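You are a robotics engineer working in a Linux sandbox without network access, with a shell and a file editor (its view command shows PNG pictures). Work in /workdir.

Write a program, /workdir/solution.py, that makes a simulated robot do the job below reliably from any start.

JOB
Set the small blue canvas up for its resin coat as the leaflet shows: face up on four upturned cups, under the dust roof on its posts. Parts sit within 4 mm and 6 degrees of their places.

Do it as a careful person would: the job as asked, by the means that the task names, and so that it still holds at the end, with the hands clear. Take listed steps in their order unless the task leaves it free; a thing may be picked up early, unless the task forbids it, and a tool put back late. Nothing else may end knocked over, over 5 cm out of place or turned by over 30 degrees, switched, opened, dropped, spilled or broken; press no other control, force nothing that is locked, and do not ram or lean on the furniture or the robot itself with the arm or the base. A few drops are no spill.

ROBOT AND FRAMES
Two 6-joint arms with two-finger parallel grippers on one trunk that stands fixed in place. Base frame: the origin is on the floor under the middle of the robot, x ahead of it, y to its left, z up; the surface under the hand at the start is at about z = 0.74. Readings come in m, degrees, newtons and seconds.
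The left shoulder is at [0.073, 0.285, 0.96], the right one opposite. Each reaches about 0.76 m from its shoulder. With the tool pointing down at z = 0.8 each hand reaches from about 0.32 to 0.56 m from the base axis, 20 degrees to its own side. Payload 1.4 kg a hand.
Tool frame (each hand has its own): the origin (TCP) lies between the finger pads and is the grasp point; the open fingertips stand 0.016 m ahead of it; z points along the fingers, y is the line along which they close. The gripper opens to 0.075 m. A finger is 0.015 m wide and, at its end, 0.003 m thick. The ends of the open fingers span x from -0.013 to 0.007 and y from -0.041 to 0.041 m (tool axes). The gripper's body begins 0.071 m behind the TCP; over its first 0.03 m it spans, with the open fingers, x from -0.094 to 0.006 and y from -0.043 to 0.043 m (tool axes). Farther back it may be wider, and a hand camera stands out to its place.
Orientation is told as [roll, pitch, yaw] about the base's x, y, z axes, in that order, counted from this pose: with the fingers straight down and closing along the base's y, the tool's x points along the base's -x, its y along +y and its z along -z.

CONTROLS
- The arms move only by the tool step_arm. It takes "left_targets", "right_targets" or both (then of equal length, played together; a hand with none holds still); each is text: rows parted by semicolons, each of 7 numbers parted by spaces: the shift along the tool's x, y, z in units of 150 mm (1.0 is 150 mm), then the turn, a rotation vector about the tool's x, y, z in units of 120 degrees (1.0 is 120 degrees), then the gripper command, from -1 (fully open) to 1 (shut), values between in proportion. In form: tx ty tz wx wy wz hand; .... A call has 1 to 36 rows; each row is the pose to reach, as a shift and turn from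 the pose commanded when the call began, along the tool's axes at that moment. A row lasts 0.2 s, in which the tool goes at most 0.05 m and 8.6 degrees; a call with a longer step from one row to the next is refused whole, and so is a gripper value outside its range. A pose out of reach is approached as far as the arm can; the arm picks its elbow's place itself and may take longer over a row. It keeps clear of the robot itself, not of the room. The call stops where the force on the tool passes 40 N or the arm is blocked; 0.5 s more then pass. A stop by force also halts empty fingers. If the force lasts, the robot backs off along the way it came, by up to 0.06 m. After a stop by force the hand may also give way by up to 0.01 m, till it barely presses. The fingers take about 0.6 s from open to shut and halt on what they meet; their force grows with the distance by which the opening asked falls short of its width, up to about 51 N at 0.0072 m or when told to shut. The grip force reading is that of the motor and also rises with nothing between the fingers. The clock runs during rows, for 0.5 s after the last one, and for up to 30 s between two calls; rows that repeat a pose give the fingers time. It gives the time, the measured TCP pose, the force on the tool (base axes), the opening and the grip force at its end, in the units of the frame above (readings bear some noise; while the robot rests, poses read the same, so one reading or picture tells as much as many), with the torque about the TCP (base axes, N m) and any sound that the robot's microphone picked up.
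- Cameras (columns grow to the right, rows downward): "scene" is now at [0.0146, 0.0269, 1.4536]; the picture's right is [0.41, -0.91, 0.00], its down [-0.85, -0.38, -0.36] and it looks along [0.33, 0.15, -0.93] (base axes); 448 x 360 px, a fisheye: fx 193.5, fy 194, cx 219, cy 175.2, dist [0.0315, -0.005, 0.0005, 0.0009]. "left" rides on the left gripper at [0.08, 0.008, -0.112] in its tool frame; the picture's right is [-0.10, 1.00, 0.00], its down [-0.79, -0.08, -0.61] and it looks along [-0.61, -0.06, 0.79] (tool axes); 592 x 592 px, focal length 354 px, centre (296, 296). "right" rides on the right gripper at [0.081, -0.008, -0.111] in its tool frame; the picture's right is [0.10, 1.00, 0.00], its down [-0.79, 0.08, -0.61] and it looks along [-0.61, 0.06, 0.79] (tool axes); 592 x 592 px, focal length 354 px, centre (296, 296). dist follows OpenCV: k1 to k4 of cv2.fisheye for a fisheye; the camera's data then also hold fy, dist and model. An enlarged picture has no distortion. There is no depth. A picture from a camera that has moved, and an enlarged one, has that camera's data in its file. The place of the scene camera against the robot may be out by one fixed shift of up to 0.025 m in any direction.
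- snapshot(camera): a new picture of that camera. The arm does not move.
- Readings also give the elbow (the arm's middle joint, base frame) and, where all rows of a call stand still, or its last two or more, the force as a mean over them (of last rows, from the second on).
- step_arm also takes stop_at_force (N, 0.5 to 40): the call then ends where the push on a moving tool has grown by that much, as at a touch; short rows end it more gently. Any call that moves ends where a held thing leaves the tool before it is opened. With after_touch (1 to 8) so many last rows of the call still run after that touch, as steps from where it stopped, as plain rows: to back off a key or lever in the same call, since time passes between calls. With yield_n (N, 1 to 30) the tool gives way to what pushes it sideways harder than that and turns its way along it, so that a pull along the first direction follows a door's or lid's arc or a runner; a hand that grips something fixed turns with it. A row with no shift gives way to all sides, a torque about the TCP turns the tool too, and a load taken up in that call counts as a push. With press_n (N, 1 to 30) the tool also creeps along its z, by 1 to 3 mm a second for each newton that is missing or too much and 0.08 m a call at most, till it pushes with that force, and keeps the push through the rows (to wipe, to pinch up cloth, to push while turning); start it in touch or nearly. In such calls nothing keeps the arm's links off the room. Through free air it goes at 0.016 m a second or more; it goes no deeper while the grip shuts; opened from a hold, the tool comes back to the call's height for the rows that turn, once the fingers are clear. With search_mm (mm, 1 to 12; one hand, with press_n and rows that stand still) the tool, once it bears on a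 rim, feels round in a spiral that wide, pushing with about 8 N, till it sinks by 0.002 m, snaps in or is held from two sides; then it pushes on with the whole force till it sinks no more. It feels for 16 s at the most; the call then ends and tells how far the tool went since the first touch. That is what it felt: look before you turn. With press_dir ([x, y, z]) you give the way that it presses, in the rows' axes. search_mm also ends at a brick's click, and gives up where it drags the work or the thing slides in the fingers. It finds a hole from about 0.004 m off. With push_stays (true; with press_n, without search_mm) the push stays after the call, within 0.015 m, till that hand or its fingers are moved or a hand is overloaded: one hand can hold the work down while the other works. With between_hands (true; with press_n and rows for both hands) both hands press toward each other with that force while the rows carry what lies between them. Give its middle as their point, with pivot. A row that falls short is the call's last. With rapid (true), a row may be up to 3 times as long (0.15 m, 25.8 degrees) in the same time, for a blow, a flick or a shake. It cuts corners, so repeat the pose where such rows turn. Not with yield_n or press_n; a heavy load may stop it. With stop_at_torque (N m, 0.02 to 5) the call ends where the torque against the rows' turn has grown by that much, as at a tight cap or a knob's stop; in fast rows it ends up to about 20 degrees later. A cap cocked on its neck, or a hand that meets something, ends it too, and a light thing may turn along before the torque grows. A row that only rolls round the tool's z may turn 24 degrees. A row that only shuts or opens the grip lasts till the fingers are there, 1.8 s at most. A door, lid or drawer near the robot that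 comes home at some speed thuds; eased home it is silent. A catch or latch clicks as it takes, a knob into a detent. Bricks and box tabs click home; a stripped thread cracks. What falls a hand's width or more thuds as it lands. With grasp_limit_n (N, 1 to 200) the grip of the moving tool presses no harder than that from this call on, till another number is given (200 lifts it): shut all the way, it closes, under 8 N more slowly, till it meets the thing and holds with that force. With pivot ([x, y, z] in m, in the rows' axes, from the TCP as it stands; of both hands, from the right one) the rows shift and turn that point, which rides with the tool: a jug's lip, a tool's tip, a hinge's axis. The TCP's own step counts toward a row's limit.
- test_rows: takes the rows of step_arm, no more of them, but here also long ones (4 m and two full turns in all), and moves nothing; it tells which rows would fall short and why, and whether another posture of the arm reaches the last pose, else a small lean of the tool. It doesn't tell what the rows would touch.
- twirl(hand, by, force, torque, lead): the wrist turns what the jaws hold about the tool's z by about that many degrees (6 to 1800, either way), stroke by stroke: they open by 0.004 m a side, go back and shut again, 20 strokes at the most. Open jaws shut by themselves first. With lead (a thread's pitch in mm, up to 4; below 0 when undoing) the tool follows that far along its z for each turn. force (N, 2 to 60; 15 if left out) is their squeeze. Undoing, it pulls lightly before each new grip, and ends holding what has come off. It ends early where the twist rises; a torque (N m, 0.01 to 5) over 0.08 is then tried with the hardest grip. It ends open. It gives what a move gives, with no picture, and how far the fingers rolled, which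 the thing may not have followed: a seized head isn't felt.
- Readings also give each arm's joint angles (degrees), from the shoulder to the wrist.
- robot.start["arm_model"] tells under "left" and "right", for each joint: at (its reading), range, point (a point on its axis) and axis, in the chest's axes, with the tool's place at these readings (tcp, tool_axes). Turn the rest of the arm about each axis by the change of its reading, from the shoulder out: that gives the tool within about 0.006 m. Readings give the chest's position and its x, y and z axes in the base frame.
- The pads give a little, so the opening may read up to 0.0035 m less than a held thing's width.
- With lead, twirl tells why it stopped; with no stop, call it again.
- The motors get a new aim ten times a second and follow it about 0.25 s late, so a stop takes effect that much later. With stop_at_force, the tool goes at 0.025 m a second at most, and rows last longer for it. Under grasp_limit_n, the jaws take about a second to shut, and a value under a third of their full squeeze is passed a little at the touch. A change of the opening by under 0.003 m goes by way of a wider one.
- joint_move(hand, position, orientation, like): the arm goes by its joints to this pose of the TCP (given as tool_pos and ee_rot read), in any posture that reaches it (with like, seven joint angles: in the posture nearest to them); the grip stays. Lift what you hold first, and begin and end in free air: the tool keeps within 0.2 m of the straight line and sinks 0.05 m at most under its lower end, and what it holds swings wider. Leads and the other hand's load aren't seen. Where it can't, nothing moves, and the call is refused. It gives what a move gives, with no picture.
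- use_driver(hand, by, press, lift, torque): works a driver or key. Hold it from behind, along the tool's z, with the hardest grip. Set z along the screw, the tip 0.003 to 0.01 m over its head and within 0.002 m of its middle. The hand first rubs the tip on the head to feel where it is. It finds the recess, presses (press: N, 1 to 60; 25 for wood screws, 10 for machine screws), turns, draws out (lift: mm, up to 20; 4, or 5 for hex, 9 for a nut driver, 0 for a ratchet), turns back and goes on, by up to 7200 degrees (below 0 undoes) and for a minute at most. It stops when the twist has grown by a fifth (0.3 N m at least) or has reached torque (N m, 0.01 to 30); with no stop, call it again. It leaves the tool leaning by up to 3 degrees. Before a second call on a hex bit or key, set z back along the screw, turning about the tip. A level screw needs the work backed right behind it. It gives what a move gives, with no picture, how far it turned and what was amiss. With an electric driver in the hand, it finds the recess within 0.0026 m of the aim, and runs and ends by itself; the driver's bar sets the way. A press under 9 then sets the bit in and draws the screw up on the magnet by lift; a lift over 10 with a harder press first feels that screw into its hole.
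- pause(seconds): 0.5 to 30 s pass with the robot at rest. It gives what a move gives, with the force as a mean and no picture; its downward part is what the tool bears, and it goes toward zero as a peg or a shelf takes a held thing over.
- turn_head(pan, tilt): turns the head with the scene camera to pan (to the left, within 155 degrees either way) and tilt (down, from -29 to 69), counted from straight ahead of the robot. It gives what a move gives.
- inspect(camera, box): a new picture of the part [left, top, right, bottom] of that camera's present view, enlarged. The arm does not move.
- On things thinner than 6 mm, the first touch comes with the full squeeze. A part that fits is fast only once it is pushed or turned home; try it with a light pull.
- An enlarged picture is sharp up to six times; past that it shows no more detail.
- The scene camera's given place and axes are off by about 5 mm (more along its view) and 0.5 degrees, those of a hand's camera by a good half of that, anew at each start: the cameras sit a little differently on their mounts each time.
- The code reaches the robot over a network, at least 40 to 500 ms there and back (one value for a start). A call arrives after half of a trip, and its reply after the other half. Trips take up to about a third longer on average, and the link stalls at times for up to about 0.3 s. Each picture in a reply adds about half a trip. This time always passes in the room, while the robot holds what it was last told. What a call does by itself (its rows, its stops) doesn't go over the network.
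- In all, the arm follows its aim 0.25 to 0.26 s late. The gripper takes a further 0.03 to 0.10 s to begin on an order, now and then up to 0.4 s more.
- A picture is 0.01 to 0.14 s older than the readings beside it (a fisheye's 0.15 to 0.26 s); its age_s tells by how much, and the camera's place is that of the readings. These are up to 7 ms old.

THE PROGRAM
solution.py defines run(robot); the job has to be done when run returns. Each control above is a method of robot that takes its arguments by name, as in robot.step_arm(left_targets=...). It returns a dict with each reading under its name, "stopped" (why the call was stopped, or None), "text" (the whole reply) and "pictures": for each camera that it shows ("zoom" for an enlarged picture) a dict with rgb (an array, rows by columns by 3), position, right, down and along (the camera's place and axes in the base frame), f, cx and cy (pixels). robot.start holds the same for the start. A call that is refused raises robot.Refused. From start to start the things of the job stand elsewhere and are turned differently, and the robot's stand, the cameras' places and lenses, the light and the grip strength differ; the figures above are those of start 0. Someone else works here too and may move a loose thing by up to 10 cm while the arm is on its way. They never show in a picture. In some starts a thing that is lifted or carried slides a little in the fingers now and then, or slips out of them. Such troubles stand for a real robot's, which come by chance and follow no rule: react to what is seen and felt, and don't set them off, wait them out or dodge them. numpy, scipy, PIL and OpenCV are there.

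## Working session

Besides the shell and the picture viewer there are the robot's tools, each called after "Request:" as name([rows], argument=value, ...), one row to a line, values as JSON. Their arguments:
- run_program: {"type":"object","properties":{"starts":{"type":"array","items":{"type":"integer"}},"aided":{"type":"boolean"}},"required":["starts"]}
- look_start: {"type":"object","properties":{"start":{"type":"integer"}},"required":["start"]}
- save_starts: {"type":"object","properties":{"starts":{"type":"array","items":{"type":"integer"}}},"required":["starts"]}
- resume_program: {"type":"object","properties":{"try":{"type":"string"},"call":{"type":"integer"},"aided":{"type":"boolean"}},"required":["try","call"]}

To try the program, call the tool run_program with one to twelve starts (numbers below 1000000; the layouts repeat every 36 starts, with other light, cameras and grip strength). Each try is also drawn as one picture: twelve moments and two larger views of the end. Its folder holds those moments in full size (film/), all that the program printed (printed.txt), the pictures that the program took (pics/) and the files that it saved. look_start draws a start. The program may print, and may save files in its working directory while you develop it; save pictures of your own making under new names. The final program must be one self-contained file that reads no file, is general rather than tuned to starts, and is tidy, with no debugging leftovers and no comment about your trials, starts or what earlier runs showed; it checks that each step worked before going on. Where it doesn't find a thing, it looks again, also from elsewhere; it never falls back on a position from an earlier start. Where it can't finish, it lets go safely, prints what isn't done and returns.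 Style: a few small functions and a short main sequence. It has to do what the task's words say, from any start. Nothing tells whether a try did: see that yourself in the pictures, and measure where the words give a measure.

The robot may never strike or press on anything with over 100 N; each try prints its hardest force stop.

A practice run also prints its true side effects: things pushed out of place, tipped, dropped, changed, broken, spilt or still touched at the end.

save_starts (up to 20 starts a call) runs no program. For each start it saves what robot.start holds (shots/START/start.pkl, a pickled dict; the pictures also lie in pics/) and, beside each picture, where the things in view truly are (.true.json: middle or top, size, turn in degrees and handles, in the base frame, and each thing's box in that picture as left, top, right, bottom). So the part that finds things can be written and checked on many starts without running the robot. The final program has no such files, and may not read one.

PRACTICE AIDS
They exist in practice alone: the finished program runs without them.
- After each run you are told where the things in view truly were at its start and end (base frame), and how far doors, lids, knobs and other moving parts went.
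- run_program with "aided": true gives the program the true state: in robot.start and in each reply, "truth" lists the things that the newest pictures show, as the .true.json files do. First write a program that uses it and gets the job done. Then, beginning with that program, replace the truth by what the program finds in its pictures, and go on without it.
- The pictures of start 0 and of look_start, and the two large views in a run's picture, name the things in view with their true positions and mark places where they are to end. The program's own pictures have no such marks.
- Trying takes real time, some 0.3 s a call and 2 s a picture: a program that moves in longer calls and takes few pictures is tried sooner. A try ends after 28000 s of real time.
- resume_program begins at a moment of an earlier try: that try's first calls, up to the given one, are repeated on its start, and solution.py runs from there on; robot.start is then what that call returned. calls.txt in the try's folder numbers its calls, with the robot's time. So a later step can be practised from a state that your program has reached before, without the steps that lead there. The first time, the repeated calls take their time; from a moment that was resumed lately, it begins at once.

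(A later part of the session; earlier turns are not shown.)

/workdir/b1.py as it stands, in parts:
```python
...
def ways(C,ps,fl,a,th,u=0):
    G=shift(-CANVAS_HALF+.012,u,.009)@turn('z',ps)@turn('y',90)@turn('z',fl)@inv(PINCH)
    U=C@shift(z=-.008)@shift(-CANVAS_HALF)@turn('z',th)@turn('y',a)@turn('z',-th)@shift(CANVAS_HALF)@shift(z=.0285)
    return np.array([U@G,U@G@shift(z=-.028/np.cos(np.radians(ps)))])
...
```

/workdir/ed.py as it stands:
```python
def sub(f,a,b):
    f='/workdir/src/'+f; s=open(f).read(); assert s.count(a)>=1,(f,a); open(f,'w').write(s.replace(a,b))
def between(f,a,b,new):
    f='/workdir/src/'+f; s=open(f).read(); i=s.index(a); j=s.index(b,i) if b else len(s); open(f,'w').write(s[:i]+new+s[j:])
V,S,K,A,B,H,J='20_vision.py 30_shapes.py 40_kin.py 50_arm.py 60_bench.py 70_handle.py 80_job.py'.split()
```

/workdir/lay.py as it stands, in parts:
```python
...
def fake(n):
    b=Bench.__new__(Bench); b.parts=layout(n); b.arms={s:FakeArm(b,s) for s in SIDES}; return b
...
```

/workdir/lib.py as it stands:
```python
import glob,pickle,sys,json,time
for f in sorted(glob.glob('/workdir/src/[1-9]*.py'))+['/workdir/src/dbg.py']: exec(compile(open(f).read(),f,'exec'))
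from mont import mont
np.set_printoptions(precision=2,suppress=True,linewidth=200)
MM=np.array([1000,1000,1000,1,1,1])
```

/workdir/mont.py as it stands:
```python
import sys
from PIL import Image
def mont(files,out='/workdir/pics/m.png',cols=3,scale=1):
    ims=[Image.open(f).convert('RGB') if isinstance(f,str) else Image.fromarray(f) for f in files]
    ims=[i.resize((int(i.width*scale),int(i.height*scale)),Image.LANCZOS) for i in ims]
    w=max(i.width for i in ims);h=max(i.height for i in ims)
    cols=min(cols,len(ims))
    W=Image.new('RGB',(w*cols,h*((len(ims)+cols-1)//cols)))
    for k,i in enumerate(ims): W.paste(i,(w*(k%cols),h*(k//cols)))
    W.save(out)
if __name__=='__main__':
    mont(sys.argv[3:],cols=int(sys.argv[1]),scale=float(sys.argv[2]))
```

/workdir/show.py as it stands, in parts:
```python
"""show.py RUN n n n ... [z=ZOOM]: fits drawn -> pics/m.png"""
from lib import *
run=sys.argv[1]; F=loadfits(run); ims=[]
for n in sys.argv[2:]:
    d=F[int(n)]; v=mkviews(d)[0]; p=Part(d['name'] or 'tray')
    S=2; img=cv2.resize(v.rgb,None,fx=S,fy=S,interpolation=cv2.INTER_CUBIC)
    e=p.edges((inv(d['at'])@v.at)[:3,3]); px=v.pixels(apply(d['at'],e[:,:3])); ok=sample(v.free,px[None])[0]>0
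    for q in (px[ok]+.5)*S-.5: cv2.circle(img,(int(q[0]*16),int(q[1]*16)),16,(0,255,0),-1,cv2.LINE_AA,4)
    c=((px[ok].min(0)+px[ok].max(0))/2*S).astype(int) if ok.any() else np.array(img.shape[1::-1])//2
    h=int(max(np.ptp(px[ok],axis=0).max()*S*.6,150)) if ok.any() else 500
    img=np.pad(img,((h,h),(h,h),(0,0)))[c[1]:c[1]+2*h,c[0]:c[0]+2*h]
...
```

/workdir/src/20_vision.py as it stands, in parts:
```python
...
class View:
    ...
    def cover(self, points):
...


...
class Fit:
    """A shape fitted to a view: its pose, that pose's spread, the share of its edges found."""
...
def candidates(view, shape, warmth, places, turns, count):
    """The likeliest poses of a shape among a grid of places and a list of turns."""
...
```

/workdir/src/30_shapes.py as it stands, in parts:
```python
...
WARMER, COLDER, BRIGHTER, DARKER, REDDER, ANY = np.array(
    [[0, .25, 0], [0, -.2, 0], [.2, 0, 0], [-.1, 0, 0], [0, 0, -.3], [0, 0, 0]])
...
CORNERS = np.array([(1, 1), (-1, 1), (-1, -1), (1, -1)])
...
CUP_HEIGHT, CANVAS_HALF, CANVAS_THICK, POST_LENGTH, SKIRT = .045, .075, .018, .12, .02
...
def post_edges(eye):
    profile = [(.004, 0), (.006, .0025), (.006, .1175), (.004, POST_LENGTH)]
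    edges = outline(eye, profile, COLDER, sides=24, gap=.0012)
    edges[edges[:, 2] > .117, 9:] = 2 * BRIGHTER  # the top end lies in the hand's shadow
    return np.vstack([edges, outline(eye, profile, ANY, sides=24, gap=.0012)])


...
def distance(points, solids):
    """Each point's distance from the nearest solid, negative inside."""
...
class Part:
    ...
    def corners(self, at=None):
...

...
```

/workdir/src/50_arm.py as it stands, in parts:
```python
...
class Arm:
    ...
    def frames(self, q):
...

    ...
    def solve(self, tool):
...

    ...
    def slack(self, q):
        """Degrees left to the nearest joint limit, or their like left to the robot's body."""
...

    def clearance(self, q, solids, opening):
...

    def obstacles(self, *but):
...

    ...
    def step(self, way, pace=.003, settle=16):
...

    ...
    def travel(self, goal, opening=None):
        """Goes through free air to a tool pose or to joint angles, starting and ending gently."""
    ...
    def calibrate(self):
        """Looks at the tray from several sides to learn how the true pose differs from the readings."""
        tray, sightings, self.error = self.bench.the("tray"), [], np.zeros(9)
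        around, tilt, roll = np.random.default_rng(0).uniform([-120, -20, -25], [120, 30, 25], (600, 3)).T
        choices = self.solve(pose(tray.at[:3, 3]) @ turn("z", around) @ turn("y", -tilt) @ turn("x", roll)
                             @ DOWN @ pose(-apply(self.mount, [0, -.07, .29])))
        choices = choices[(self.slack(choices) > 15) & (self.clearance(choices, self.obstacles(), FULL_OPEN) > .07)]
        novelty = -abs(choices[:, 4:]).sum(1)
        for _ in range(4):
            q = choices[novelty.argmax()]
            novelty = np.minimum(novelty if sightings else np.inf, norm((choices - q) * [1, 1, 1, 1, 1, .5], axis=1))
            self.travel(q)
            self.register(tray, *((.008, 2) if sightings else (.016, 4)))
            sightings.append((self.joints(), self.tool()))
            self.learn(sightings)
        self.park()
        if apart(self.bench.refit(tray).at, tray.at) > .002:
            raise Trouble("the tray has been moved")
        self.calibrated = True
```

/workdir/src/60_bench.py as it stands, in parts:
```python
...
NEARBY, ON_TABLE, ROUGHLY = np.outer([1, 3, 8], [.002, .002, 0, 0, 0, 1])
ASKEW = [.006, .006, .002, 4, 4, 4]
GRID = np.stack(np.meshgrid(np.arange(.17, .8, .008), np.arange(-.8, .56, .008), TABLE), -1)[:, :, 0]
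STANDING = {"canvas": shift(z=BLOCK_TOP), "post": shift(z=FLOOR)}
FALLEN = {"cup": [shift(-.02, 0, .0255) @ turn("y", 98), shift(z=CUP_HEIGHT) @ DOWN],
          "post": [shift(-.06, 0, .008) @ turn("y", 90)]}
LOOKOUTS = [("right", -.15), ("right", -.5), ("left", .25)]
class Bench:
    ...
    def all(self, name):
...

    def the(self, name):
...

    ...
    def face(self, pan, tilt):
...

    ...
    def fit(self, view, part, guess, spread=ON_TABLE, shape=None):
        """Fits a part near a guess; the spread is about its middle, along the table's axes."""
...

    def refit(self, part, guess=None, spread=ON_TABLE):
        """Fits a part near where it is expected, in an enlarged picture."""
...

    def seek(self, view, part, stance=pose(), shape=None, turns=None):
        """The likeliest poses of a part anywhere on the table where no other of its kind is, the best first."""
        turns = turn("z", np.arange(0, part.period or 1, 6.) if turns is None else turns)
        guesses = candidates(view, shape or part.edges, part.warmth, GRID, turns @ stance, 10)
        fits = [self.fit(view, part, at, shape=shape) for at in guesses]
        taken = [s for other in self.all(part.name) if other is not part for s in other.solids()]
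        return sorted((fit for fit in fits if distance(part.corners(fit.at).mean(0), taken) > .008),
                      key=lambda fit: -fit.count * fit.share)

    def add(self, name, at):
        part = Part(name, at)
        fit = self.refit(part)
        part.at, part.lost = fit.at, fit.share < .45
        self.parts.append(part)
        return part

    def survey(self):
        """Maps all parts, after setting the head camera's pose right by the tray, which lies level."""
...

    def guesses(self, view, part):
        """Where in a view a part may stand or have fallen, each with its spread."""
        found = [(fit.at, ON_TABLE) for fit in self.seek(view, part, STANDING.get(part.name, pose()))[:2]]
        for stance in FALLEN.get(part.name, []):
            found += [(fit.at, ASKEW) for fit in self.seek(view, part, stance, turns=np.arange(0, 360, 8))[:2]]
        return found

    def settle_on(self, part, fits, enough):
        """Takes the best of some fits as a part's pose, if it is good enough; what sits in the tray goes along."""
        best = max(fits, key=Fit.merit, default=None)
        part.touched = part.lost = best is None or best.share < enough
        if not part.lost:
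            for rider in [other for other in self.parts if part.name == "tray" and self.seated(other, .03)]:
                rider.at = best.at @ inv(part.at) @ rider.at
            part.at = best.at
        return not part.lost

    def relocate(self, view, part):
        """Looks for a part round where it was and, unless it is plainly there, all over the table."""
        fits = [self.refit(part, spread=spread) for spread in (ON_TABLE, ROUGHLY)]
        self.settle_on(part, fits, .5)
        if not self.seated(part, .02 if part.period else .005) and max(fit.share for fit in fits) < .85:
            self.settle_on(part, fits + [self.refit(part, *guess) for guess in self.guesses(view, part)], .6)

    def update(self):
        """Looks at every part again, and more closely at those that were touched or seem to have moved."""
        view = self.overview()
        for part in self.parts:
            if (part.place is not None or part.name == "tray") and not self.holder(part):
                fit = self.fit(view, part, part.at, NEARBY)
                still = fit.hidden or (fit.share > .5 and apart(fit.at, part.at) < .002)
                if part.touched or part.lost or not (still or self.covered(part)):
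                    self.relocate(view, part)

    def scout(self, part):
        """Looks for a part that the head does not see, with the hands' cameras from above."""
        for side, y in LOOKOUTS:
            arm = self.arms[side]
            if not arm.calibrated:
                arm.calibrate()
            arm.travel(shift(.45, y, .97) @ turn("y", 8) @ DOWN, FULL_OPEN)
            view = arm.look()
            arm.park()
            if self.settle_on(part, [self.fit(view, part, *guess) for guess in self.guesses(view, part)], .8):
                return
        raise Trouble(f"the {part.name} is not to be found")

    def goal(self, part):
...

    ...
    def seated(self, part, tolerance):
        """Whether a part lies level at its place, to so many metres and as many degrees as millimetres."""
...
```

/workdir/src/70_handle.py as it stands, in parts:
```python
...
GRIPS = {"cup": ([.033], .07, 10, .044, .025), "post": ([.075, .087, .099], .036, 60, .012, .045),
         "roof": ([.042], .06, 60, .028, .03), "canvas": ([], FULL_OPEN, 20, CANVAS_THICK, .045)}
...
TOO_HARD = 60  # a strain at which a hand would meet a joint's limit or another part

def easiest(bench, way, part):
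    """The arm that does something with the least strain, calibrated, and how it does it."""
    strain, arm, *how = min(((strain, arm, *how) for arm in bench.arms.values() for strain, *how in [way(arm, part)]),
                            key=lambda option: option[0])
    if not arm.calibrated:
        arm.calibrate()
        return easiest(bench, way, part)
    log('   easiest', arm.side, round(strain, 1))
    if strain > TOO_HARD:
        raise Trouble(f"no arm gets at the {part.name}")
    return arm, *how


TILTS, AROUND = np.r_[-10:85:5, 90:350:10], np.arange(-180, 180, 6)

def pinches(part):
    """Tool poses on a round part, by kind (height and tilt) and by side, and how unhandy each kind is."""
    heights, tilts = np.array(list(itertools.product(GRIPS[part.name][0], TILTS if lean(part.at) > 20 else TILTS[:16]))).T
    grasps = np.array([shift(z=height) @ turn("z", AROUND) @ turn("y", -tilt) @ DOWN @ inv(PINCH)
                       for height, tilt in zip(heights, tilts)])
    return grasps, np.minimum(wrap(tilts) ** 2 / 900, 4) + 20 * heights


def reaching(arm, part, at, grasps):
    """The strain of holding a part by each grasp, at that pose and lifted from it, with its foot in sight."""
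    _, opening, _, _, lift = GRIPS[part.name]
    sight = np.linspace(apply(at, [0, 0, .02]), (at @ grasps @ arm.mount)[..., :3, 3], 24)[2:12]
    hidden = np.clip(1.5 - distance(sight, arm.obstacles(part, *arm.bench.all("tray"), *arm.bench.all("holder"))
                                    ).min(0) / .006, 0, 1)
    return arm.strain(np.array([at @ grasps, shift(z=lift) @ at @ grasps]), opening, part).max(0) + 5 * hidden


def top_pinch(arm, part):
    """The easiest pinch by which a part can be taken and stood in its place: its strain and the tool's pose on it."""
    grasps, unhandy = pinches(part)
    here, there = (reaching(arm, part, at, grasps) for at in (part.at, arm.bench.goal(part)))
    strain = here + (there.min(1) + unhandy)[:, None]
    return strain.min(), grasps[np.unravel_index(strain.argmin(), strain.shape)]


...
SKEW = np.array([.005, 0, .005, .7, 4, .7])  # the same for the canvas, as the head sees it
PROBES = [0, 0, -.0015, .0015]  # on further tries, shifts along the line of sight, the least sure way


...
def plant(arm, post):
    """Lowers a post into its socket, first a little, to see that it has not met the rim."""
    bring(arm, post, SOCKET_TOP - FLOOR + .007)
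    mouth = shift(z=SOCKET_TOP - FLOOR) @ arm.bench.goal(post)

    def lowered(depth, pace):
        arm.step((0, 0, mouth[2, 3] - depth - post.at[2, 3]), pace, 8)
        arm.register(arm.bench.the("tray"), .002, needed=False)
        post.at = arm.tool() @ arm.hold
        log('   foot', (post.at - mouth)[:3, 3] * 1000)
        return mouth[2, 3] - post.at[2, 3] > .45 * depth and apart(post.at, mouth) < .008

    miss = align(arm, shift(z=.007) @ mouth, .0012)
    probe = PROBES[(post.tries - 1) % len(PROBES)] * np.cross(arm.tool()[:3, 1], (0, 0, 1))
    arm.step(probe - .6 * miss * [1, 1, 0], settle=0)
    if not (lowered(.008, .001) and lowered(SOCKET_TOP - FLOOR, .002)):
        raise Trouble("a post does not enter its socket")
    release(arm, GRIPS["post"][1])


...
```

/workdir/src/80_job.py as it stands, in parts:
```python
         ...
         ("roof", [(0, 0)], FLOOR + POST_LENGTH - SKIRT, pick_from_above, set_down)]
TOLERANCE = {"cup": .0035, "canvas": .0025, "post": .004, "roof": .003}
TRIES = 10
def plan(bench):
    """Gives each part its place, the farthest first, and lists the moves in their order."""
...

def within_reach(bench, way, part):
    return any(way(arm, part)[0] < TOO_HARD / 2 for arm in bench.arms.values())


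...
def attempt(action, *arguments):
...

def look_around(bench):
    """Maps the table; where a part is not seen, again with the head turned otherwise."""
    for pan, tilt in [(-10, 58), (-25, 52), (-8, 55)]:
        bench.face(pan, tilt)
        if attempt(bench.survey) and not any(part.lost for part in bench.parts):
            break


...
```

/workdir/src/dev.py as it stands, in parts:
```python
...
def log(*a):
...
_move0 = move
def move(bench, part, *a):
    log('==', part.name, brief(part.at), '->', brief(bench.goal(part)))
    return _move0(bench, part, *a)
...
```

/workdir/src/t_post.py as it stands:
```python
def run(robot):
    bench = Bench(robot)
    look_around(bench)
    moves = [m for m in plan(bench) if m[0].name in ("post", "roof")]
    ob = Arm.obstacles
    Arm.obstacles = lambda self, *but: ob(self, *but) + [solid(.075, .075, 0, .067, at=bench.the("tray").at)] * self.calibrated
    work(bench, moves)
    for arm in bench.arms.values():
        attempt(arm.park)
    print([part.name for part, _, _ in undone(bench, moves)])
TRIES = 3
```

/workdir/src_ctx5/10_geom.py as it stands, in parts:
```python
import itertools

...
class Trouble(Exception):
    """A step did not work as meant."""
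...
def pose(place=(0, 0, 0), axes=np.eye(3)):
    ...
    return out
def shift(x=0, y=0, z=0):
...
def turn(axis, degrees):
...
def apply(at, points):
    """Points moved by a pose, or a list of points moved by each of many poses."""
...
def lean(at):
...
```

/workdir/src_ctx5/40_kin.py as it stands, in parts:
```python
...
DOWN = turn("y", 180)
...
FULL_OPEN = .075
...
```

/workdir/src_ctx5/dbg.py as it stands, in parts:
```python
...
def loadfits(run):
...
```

```bash
cd /workdir && grep -n "survey\|add" runs/036_start16/log.txt | cut -c1-190; awk -F'[][ ]' '$2>=89 && $2<=103' runs/036_start16/log.txt | cut -c1-190;  awk -F'[][ ]' '$2>=128 && $2<=141' runs/036_start16/log.txt | cut -c1-190
```

```text
5:[12 14s]   fit3 survey/refit tray sh 0.94 n 507 [ 519.  -291.8  725.2] yaw 88.4 lean 0.2 d [ 11.   -7.  -14.8] T [492, -290, 753] -92.0 0 E 
6:[13 14s]   fit4 add/refit tray sh 0.95 n 514 [ 518.9 -291.7  740. ] yaw 88.4 lean 0.0 d [-0.1  0.1  0. ] T [492, -290, 753] -92.0 0 E 
7:[14 14s]   fit5 add/refit canvas sh 0.91 n 218 [ 554.5 -542.3  775. ] yaw 79.6 lean 0.0 d [ 0.4 -0.   0. ] T [526, -540, 784] -101.0 0 E [ 1.5 -0.6  0. ]
8:[15 14s]   fit6 add/refit roof sh 0.98 n 285 [488.9 -16.5 740. ] yaw 168.7 lean 0.0 d [-0.8 -0.2  0. ] T [464, -14, 766] 168.0 0 E [-2.1 -0.7  0. ]
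9:[16 14s]   fit7 add/refit post sh 0.87 n 97 [ 457.1 -677.7  744. ] yaw -0.0 lean 0.0 d [-4.5  7.1  0. ] T [476, -678, 804] -86.0 0 E [-45.8   2.    0. ]
10:[17 14s]   fit8 add/refit post sh 0.86 n 96 [ 506.  -681.1  744. ] yaw 0.0 lean 0.0 d [ 0.5 -0.1  0. ] T [520, -675, 804] -86.0 0 E [-40.9  -4.3   0. ]
11:[18 14s]   fit9 add/refit post sh 0.88 n 98 [ 544.  -669.9  744. ] yaw -0.0 lean 0.0 d [-5.3  7.2  0. ] T [564, -671, 804] -86.0 0 E [-46.9   2.8   0. ]
12:[19 14s]   fit10 add/refit post sh 0.89 n 100 [ 594. -674.  744.] yaw -0.0 lean 0.0 d [ 0.8 -0.7  0. ] T [564, -671, 804] -86.0 0 E [ 3.  -1.3  0. ]
13:[20 14s]   fit11 add/refit cup sh 1.00 n 60 [ 389.  -642.2  740. ] yaw -0.0 lean 0.0 d [ 0.3 -0.1  0. ] T [360, -638, 762] -93.0 0 E [ 2.1 -2.5  0.5]
14:[21 14s]   fit12 add/refit cup sh 1.00 n 60 [ 390.7 -482.7  740. ] yaw -0.0 lean 0.0 d [ 0.5 -0.2  0. ] T [363, -479, 762] 98.0 0 E [ 0.8 -1.9  0.5]
15:[22 14s]   fit13 add/refit cup sh 1.00 n 60 [ 358.4 -327.   740. ] yaw -0.0 lean 0.0 d [ 0.1 -0.   0. ] T [332, -323, 762] 100.0 0 E [-0.6 -2.3  0.5]
16:[23 14s]   fit14 add/refit cup sh 1.00 n 60 [ 355.5 -202.4  740. ] yaw -0.0 lean 0.0 d [0.5 0.2 0. ] T [329, -199, 762] 176.0 0 E [-0.5 -1.6  0.5]
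[89 201s]  park/travel r n19 [ 160.4 -540.2  998.5] lag [-0.6 -0.5 -5.9] q [-75  -1 101  73   0   0] w 35.8 g 0.1 F [0.6, 2.7, -3.9]
[94 201s]   fit63 relocate/refit tray sh 0.95 n 492 [ 519.  -291.2  740. ] yaw 88.5 lean 0.0 d [-0.   0.5  0. ] T [492, -289, 753] -92.0 0 E [-0.   0.5  0. ]
[95 201s]   fit64 relocate/refit tray sh 0.94 n 490 [ 518.9 -291.3  740. ] yaw 88.5 lean 0.0 d [-0.1  0.4  0. ] T [492, -289, 753] -92.0 0 E [-0.1  0.4  0. ]
[96 201s]   fit65 relocate/refit post sh 0.90 n 101 [ 607.8 -188.1  744. ] yaw 58.5 lean 0.0 d [1.1 0.3 0. ] T [581, -187, 804] -28.0 0 E [-0.2  1.1 -0. ]
[97 201s]   fit66 relocate/refit post sh 0.87 n 97 [ 607.8 -188.1  744. ] yaw 58.5 lean 0.0 d [1.2 0.3 0. ] T [581, -187, 804] -28.0 0 E [-0.2  1.1 -0. ]
[97 201s] == post [ 506.  -681.1  744. ] yaw 0.0 lean 0.0 -> [ 601.3 -398.4  744. ] yaw 88.5 lean 0.0
[97 201s]    easiest right 3.1
[98 212s]  pinch/travel r n12 [ 457.  -658.3  883.4] lag [-5.9  3.5  2.2] q [-47  35  85  26  11  19] w 35.8 g 0.1 F [-6.7, 5.8, -0.3]
[99 212s]   fit67 pinch/register post sh 0.83 n 93 [ 509.1 -682.7  750.7] yaw 0.0 lean 0.8 d [ 3.1 -1.6  6.7] T [520, -674, 804] -87.0 0 E [-37.9  -5.6   6.7]
[100 216s]  pinch/glide r n13 [ 484.1 -671.   847.7] lag [ 0.3  0.2 -0.7] q [-45  42  79  23  11  19] w 35.8 g 0.1 F [-1.2, 1.2, -0.6]
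[101 216s]   fit68 pinch/register post sh 0.96 n 108 [ 502.6 -681.5  739.8] yaw -0.2 lean 0.9 d [-3.4 -0.4 -4.2] T [520, -674, 804] -87.0 0 E [-43.5  -5.5  -4.2]
[102 221s]  pinch/glide r n19 [ 498.8 -676.8  821.2] lag [-0.8  1.4 -2.6] q [-45  49  75  22  10  18] w 35.8 g 0.0 F [-3.4, 2.7, -0.8]
[103 223s]  take/grip r n8 [ 498.  -677.5  821.4] lag [-1.6  0.7 -2.5] q [-45  48  75  22  10  19] w 10.8 g 58.9 F [0.8, -0.5, -0.3]
[128 279s]  withdraw/glide r n12 [ 596.1 -396.8  869.7] lag [ 0.4 -0.1 -3.2] q [-9 35 88 20 -7 -7] w 10.8 g 58.8 F [4.3, 0.2, 0.4]
[129 285s]  park/travel r n18 [ 161.4 -541.9 1005.7] lag [ 0.4 -2.2  1.3] q [-75  -3 100  73  -1   0] w 10.8 g 59.0 F [-0.8, 2.0, -2.4]
[134 285s]   fit91 relocate/refit tray sh 0.95 n 493 [ 519.  -291.2  740. ] yaw 88.5 lean 0.0 d [ 0. -0.  0.] T [492, -289, 753] -92.0 0 E [ 0. -0.  0.]
[135 285s]   fit92 relocate/refit tray sh 0.94 n 487 [ 519.1 -291.3  740. ] yaw 88.5 lean 0.0 d [ 0.1 -0.   0. ] T [492, -289, 753] -92.0 0 E [ 0.1 -0.   0. ]
[135 285s]   fit93 attempt/update post sh 0.90 n 101 [ 547.7 -673.4  744. ] yaw -0.0 lean 0.0 d [ 3.6 -3.5  0. ] T [564, -670, 804] -88.0 0 E [-43.3  -1.1   0. ]
[136 285s]   fit94 relocate/refit post sh 0.85 n 95 [ 542.9 -667.4  744. ] yaw -0.0 lean 0.0 d [-1.2  2.5  0. ] T [564, -670, 804] -88.0 0 E [-48.1   4.8   0. ]
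[137 285s]   fit95 relocate/refit post sh 0.84 n 94 [ 542.8 -667.4  744. ] yaw -0.0 lean 0.0 d [-1.2  2.5  0. ] T [564, -670, 804] -88.0 0 E [-48.1   4.9   0. ]
[138 285s]   fit96 relocate/refit post sh 0.87 n 97 [ 543.6 -667.4  744. ] yaw -0.0 lean 0.0 d [-5.4  7.6  0. ] T [564, -670, 804] -88.0 0 E [-47.4   4.8   0. ]
[139 285s]   fit97 relocate/refit post sh 0.42 n 61 [ 482.8 -121.8  744. ] yaw -0.0 lean 0.0 d [ 0.  -0.8  0. ] T [581, -187, 804] -28.0 0 E [-125.2   67.5    0. ]
[140 285s]   fit98 relocate/refit post sh 0.98 n 114 [ 643.3 -796.8  749. ] yaw 127.4 lean 90.6 d [-0.8  1.   1. ] T [564, -670, 804] -88.0 0 E [ 15.9 -76.9 -55.6]
[141 285s]   fit99 relocate/refit post sh 0.41 n 37 [ 574.  -718.2  748.7] yaw -175.8 lean 90.0 d [4.5 1.5 0.7] T [564, -670, 804] -88.0 0 E [-76.8 -50.3 -55.3]
[141 285s] == post [ 154.5 -514.   934.2] yaw -51.7 lean 28.0 -> [ 601.3 -398.4  744. ] yaw 4.5 lean 0.0
```

```bash
cd /workdir && python3 show.py 036_start16 9 10 98 65
```

```text
(no output)
```

View /workdir/pics/m.png

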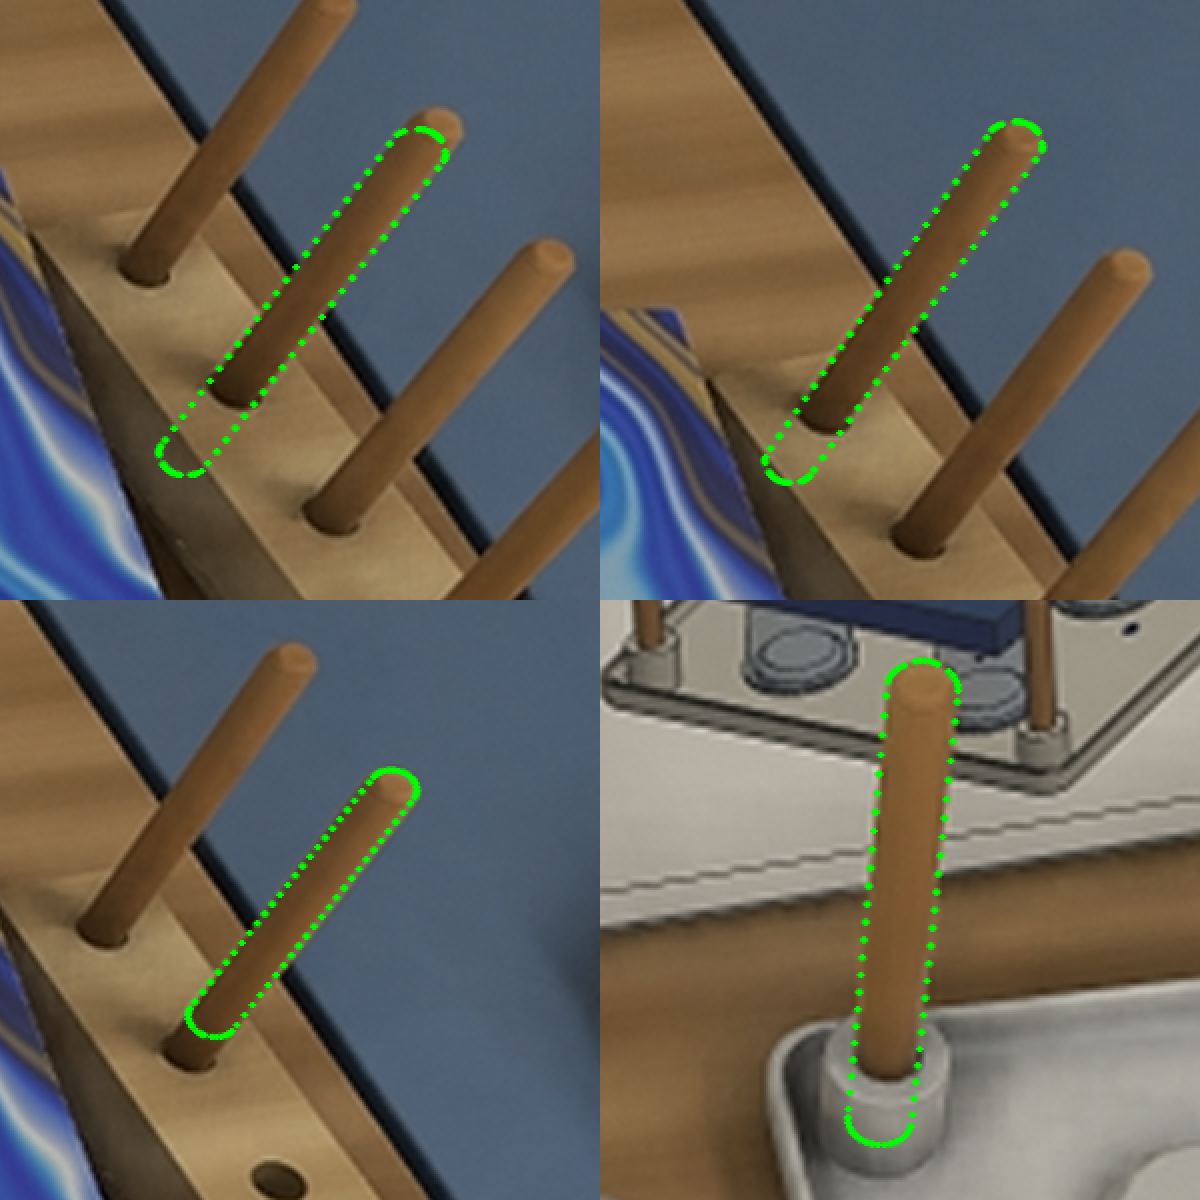

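```bash
cd /workdir && python3 show.py 036_start16 67 68 21 28; cat d7.py
```

```text
from lay import *
for run in ('035_start57','035_start48','035_start37','035_start16','031_start57','031_start48'):
    F=loadfits(run); out=''
    for n,d in F.items():
        if d['name']=='post' and d['by'][:2]==['register','pick_from_above']:
            parts=[Part(nm,at) for nm,at,me in d['parts']]; part=next(p for p,x in zip(parts,d['parts']) if x[2]); v=mkviews(d)[0]
            first=F[n-1]['by'][:2]!=d['by'][:2]
            if first: undo=pose(); corr=pose()
            v.at=corr@undo@v.at
            m=[.005,.005,.002] if first else [.002,.002,.001]
            f=Fit(v,part.unhidden(part.at,parts),part.at,about(inv(part.at)@pose(v.at[:3,3]),m+[.5]*3))
            undo=d['at']@inv(part.at); corr=part.at@inv(f.at)
            out+=f" {f.share:.2f}{((f.at-part.at)[:3,3]*1000).round(1)}"+(';' if not first else '')
    print(run[-11:],' '.join(out.split()))
```

View /workdir/pics/m.png

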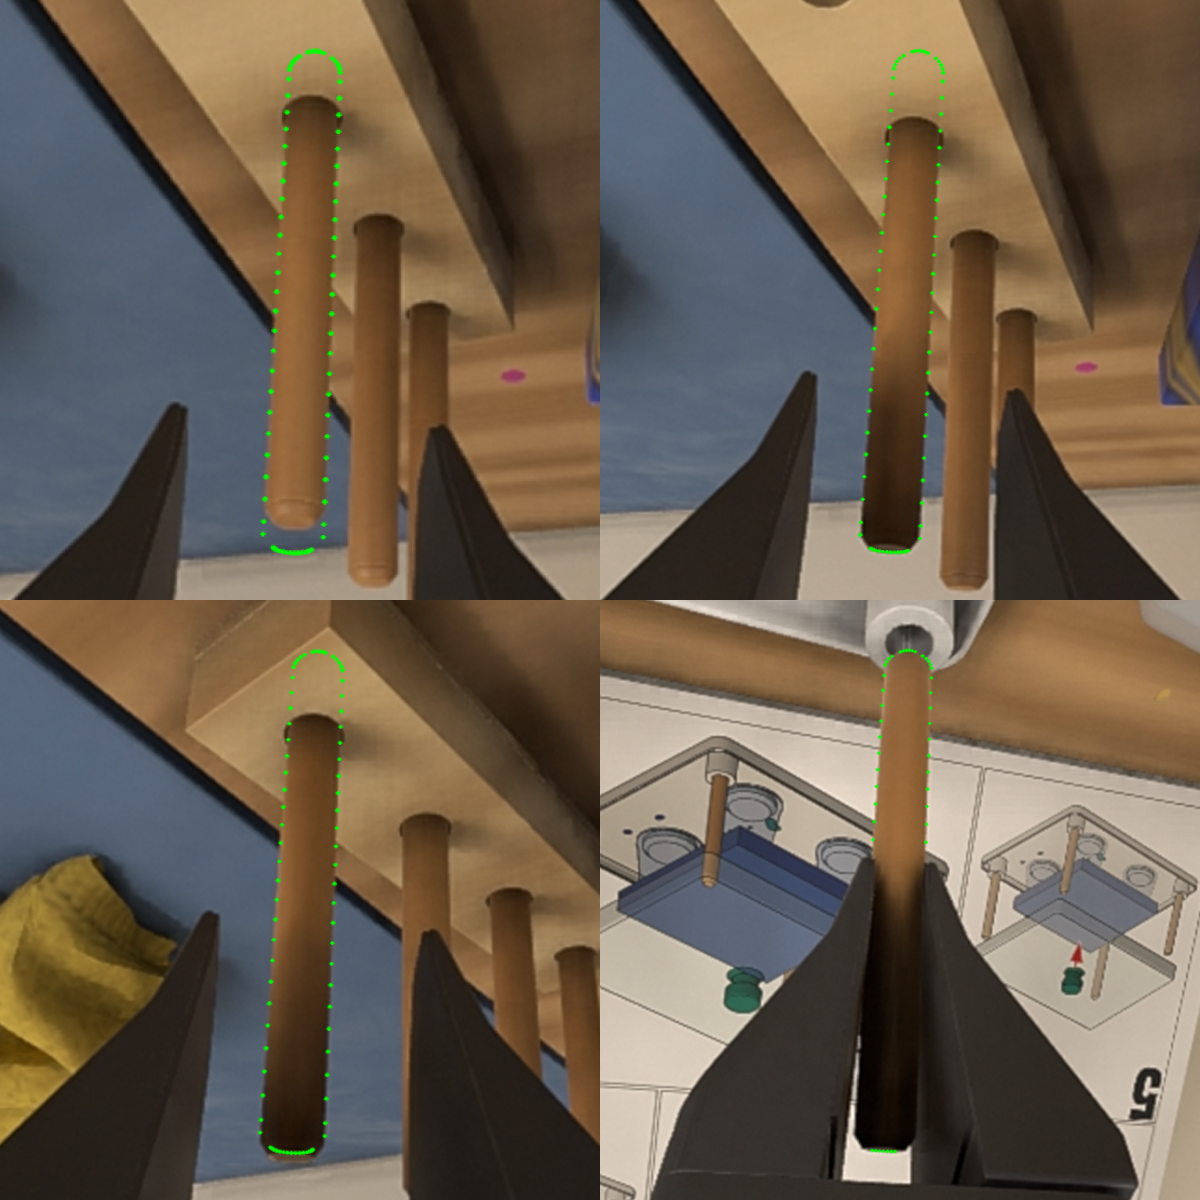

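```bash
cd /workdir && cat > d10.py <<'E'
from lib import *
for run in sorted(glob.glob('runs/036*')):
    F=loadfits(run[5:]); o={}
    for n,d in F.items():
        if d['name']=='post' and d['by'][0] in('register','find_held'):
            k=d['by'][0]+('2' if F[n-1]['by'][:2]==d['by'][:2] else '')
            o.setdefault(k,set()).add(round(1000*norm((inv(d['at'])@d['views'][0][1])[:3,3]-[0,0,.12])))
    print(run,{k:(min(v),max(v)) for k,v in o.items()})
E
python3 d10.py; awk -F'[][ ]' '$2>=41 && $2<=49' runs/036_start9/log.txt | cut -c1-190; awk -F'[][ ]' '$2>=100' runs/036_start57/log.txt | cut -c1-190
```

```text
runs/036_start16 {'register': (189, 198), 'register2': (152, 154), 'find_held': (131, 136)}
runs/036_start37 {'register': (203, 205), 'register2': (160, 162), 'find_held': (138, 142), 'find_held2': (97, 184)}
runs/036_start4 {'register': (173, 228), 'register2': (141, 189), 'find_held': (118, 166), 'find_held2': (102, 190)}
runs/036_start48 {'register': (177, 184), 'register2': (140, 157), 'find_held': (119, 138), 'find_held2': (89, 179)}
runs/036_start57 {'register': (187, 187), 'register2': (158, 158), 'find_held': (138, 139)}
runs/036_start9 {'register': (204, 204), 'register2': (171, 171)}
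[41 102s]  hover/travel r n19 [503.8 164.6 904.9] lag [ 1.4 -1.   6.4] q [ 54  57  51  25 -32 -27] w 10.9 g 59.0 F [-7.2, -11.0, -2.5]
[42 105s]  step/glide r n11 [501.9 165.2 896.8] lag [-0.5 -0.4 -1.7] q [ 54  58  50  26 -32 -27] w 10.9 g 59.1 F [-1.6, -3.4, -0.1]
[43 105s]   fit22 feel/register tray sh 0.00 n 0 [429.7  60.3 740. ] yaw 92.2 lean 0.0 d [0. 0. 0.] T [416, 63, 753] -88.0 0 E [0. 0. 0.]
[43 105s] TROUBLE the tray is not where it was
[45 110s]  withdraw/glide r n12 [501.5 165.5 925.5] lag [-0.9 -0.2 -8. ] q [ 54  58  42  34 -32 -27] w 10.9 g 58.5 F [3.4, 5.6, 0.6]
[45 110s] == post [508.6 167.5 824.8] yaw 20.5 lean 0.8 -> [510.7 168.5 744. ] yaw 20.2 lean 0.0
[46 113s]  hover/travel r n5 [499.9 167.1 895.3] lag [-2.5  1.4 -3.2] q [ 54  58  50  26 -32 -27] w 10.9 g 58.5 F [2.7, 5.4, 0.5]
[47 116s]  step/glide r n11 [501.7 164.9 894. ] lag [-0.6 -0.7 -4.5] q [ 54  58  50  26 -32 -27] w 10.9 g 59.0 F [1.2, 0.6, -0.1]
[48 116s]   fit23 feel/register tray sh 0.00 n 0 [429.7  60.3 740. ] yaw 92.2 lean 0.0 d [0. 0. 0.] T [416, 63, 753] -88.0 0 E [0. 0. 0.]
[48 116s] TROUBLE the tray is not where it was
[100 217s]  withdraw/glide r n12 [386.8 117.5 855.7] lag [-0.2  1.  -4.4] q [ 56  46  73  28 -24 -33] w 35.8 g 0.1 F [3.2, 6.4, 1.0]
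[101 224s]  park/travel r n26 [ 110.1 -540.1 1002.5] lag [-0.9  4.2  0.2] q [-75  -2 100  75  -1  -1] w 35.8 g 0.1 F [-0.1, 3.0, -2.7]
[105 224s]   fit83 attempt/update tray sh 0.91 n 473 [348.8  20.5 740. ] yaw 92.5 lean 0.0 d [1.8 2.6 0. ] T [366, 29, 753] -88.0 0 E [1.8 2.6 0. ]
[106 224s]   fit84 relocate/refit tray sh 0.89 n 462 [349.   20.6 740. ] yaw 92.6 lean 0.0 d [2.  2.7 0. ] T [366, 29, 753] -88.0 0 E [2.  2.7 0. ]
[107 224s]   fit85 relocate/refit tray sh 0.89 n 460 [348.9  20.6 740. ] yaw 92.5 lean 0.0 d [1.9 2.6 0. ] T [366, 29, 753] -88.0 0 E [1.9 2.6 0. ]
[108 224s]   fit86 relocate/refit post sh 0.79 n 89 [432.8 131.  744. ] yaw 20.6 lean 0.0 d [3.6 1.7 0. ] T [446, 137, 804] -71.0 0 E [ 3.9  2.4 -0. ]
[109 224s]   fit87 relocate/refit post sh 0.79 n 88 [432.7 130.9 744. ] yaw 20.6 lean 0.0 d [3.5 1.5 0. ] T [446, 137, 804] -71.0 0 E [ 3.7  2.2 -0. ]
```

```bash
cd /workdir && python3 show.py 036_start57 86 3 && cp pics/m.png pics/m1.png && python3 -c "
import cv2,numpy as np
a=cv2.imread('pics/m1.png'); b=cv2.resize(cv2.imread('runs/036_start9/fit022.jpg'),(600,600)) if cv2.imread('runs/036_start9/fit022.jpg') is not None else None
import glob
print(sorted(glob.glob('runs/036_start9/pics/*right*png'))[-3:])
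b=cv2.resize(cv2.imread(sorted(glob.glob('runs/036_start9/pics/*right*png'))[-1]),(600,600))
cv2.imwrite('pics/m.png',np.hstack([a[:,:600],b]))"
```

```text
['runs/036_start9/pics/055_right.png', 'runs/036_start9/pics/061_right.png', 'runs/036_start9/pics/076_right.png']
```

View /workdir/pics/m.png

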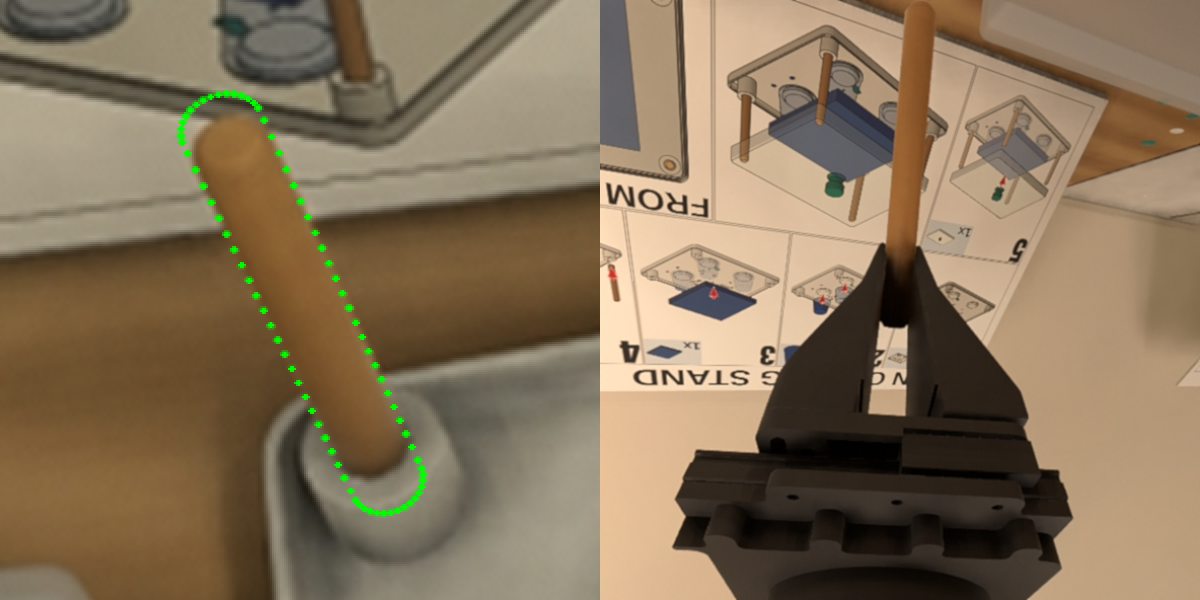

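```bash
cd /workdir && cp -r src src_ctx6 && python3 - <<'E'
import sys; sys.path.insert(0,'/workdir')
from ed import *
sub(S,'''    edges[edges[:, 2] > .117, 9:] = 2 * BRIGHTER  # the top end lies in the hand's shadow
''','''    if norm(eye - [0, 0, POST_LENGTH]) < .17:  # the top end lies in the hand's shadow
        edges[edges[:, 2] > .117, 9:] = 2 * BRIGHTER
''')
between(H,'def easiest(','TILTS, AROUND','''def ways(bench, way, part):
    """How each calibrated arm would do something, the least strain first."""
    options = [(strain, arm, *how) for arm in bench.arms.values() if arm.calibrated for strain, *how in [way(arm, part)]]
    return sorted(options, key=lambda option: option[0])


def within_reach(bench, way, part):
    return any(strain < TOO_HARD / 2 for strain, *_ in ways(bench, way, part))


def easiest(bench, way, part):
    """The arm that does something with the least strain, and how it does it."""
    for strain, *how in ways(bench, way, part):
        log('   easiest', how[0].side, round(strain, 1))
        if strain < TOO_HARD:
            return how
    raise Trouble(f"no arm gets at the {part.name}")


''')
between(H,'def reaching(','def top_pinch','''def reaching(arm, part, at, grasps):
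    """The strain of holding a part by each grasp, at that pose and lifted from it, with its foot in sight."""
    _, opening, _, _, lift = GRIPS[part.name]
    sight = np.linspace(apply(at, [0, 0, .02]), (at @ grasps @ arm.mount)[..., :3, 3], 24)[2:12]
    screens = arm.obstacles(part, arm.bench.the("tray"), arm.bench.the("holder"))
    hidden = np.clip(1.5 - distance(sight, screens).min(0) / .006, 0, 1)
    below = inv(grasps @ arm.mount) @ [0, 0, -.035, 1]
    unseen = np.maximum(np.degrees(np.arctan2(-below[..., 1], below[..., 2])) - 33, 0) / 3
    strain = arm.strain(np.array([at @ grasps, shift(z=lift) @ at @ grasps]), opening, part).max(0)
    return strain + 5 * hidden + 3 * unseen ** 2 * (lean(at) < 20)


''')
sub(H,'''    heights, tilts = np.array(list(itertools.product(GRIPS[part.name][0], TILTS if lean(part.at) > 20 else TILTS[:16]))).T
''','''    tilts = TILTS if lean(part.at) > 20 else TILTS[TILTS < 70]
    heights, tilts = np.array(list(itertools.product(GRIPS[part.name][0], tilts))).T
''')
sub(H,'''PROBES = [0, 0, -.0015, .0015]  # on further tries, shifts along the line of sight, the least sure way
''','''INWARD = [.0017, .0017, .003, 0]  # a post's aim on each try; a foot that meets the rim slides outward
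''')
between(H,'    probe = PROBES','    if not (lowered(.008','''    inward = np.cross((0, 0, 1), arm.frames(arm.aim)[0][:3, 1])
    arm.step(INWARD[(post.tries - 1) % len(INWARD)] * inward - .6 * miss * [1, 1, 0], settle=0)
''')
between(J,'def within_reach','def move','')
sub(J,'"post": .004','"post": .005')
between(J,'def look_around','def run','''def prepare(bench):
    """Maps the table, again with the head turned otherwise where a part is not seen, and calibrates the arms."""
    for pan, tilt in [(-10, 58), (-25, 52), (-8, 55)]:
        bench.face(pan, tilt)
        bench.survey()
        if not any(part.lost for part in bench.parts):
            break
    for arm, _ in itertools.product(bench.arms.values(), range(3)):
        if not (arm.calibrated or bench.the("tray").lost or attempt(arm.calibrate)):
            attempt(bench.update)


''')
sub(J,'look_around(bench)','prepare(bench)')
sub('t_post.py','look_around(bench)','prepare(bench)')
sub(A,'''        novelty = -abs(choices[:, 4:]).sum(1)
''','''        if len(choices) < 4:  # the tray is out of this arm's reach
            return
        novelty = -abs(choices[:, 4:]).sum(1)
''')
between(B,'        for side, y in LOOKOUTS:','            arm.travel(shift(.45','''        for arm, y in [(self.arms[side], y) for side, y in LOOKOUTS if self.arms[side].calibrated]:
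''')
between(B,'    def seek(','    def add(','''    def seek(self, view, part, stance=pose(), shape=None, turns=None):
        """The likeliest poses of a part anywhere on the table, the best first."""
        turns = turn("z", np.arange(0, part.period or 1, 6.) if turns is None else turns)
        guesses = candidates(view, shape or part.edges, part.warmth, GRID, turns @ stance, 10)
        return sorted((self.fit(view, part, at, shape=shape) for at in guesses), key=lambda fit: -fit.count * fit.share)

''')
between(B,'    def guesses(','    def settle_on','''    def guesses(self, view, part):
        """Where in a view, apart from others of its kind, a part may stand or have fallen, each with its spread."""
        view = copy.deepcopy(view)
        for other in self.all(part.name):
            if other is not part and not other.lost:
                view.cover(np.vstack([other.corners(shift(*corner * .003) @ other.at) for corner in CORNERS]))
        found = [(fit.at, ON_TABLE) for fit in self.seek(view, part, STANDING.get(part.name, pose()))[:2]]
        view.cover(self.the("leaflet").corners()[:8])
        for stance in FALLEN.get(part.name, []):
            found += [(fit.at, ASKEW) for fit in self.seek(view, part, stance, turns=np.arange(0, 360, 8))[:2]]
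        return found

''')
between(B,'    def relocate(','    def update','''    def relocate(self, view, part):
        """Looks for a part round where it was and, unless it is plainly there, all over the table."""
        near = max((self.refit(part, spread=spread) for spread in (ON_TABLE, ROUGHLY)), key=Fit.merit)
        self.settle_on(part, [near], .5)
        if not self.seated(part, .02 if part.period else .005) and near.share < .8:
            far = [self.refit(part, *guess) for guess in self.guesses(view, part)]
            self.settle_on(part, [near] + [fit for fit in far if fit.share > near.share + .2], .6)

''')
sub('10_geom.py','import itertools','import copy\nimport itertools')
E
cat lay.py; cat > c1.py <<'E'
from lay import *
for n in range(24):
    b=fake(n); o=''
    for s,self in b.arms.items():
        tray=b.the('tray')
        around, tilt, roll = np.random.default_rng(0).uniform([-120, -20, -25], [120, 30, 25], (600, 3)).T
        choices = self.solve(pose(tray.at[:3, 3]) @ turn("z", around) @ turn("y", -tilt) @ turn("x", roll) @ DOWN @ pose(-apply(self.mount, [0, -.07, .29])))
        o+=f" {s[0]}{((self.slack(choices) > 15) & (self.clearance(choices, self.obstacles(), FULL_OPEN) > .07)).sum()}"
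        self.calibrated=True
    for part,pick,put in plan(b):
        if part.name!='canvas':
            w=ways(b,top_pinch,part); g=w[0][2]
            o+=f" |{part.name[0]} "+','.join(f"{x[1].side[0]}{x[0]:.0f}" for x in w if x[0]<60)+(f" t{lean(g@DOWN):.0f}" if part.name=='post' else '')
        part.at=b.goal(part)
    print(n,(tray.at[:2,3]*1000).round(),o,flush=True)
E
timeout 560 python3 c1.py
```

```text
from lib import *
def truth(n):
    out=[]
    for f in glob.glob(f'/workdir/shots/{n}/pics/*.true.json'):
        d=json.load(open(f)); d=d if isinstance(d,list) else d.get('things',d.get('truth'))
        out+=d
    for run in sorted(glob.glob('/workdir/runs/*_start*')):
        if int(run.split('start')[1])%36==n and glob.glob(run+'/truth0.pkl'): out+=pickle.load(open(run+'/truth0.pkl','rb')); break
    u=[]
    for t in out:
        if not any(x['name']==t['name'] and norm(np.subtract(x['centre'],t['centre']))<.01 for x in u): u.append(t)
    return u
def layout(n):
    P=[]
    for t in truth(n):
        nm=t['name'].split()[-1]
        if t['name'] in('drip tray','riser cup','small blue canvas','dust roof','roof post','coating leaflet'):
            z=TABLE+{'canvas':BLOCK_TOP,'post':FLOOR}.get(nm,0)
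            P.append(Part(nm,shift(*t['centre'][:2],z)@turn('z',t['yaw'] if nm not in('cup','post') else 0)))
    g=lambda nm:[p for p in P if p.name==nm]
    if g('canvas'): P.append(Part('block',g('canvas')[0].at@shift(z=-BLOCK_TOP)))
    if len(g('post'))==4: P.append(Part('holder',shift(*np.mean([p.at[:2,3] for p in g('post')],0),TABLE)@turn('z',90)))
    return P
class FakeArm(Arm):
    def __init__(s,b,side):
        s.bench,s.side=b,side; s.error=np.zeros(9); s.local=pose(); s.held=None; s.rest=s.aim=np.array([75.*SIDES[side],-2,100,74,0,0])
    def joints(s): return s.aim
    def width(s): return .04
def fake(n):
    b=Bench.__new__(Bench); b.parts=layout(n); b.arms={s:FakeArm(b,s) for s in SIDES}; return b
if __name__=='__main__':
    for n in range(24):
        b=fake(n); f=lambda p:f"({p.at[0,3]*100:.0f},{p.at[1,3]*100:.0f}"+(f"|{yaw(p.at):.0f})" if p.period else ")")
        print(n,*[nm[:4]+''.join(f(p) for p in b.all(nm)) for nm in('tray','canvas','holder','roof','leaflet','cup')])Traceback (most recent call last):
  File "/workdir/c1.py", line 7, in <module>
    choices = self.solve(pose(tray.at[:3, 3]) @ turn("z", around) @ turn("y", -tilt) @ turn("x", roll) @ DOWN @ pose(-apply(self.mount, [0, -.07, .29])))
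                                                                                                                            ^^^^^^^^^^
AttributeError: 'FakeArm' object has no attribute 'mount'
```

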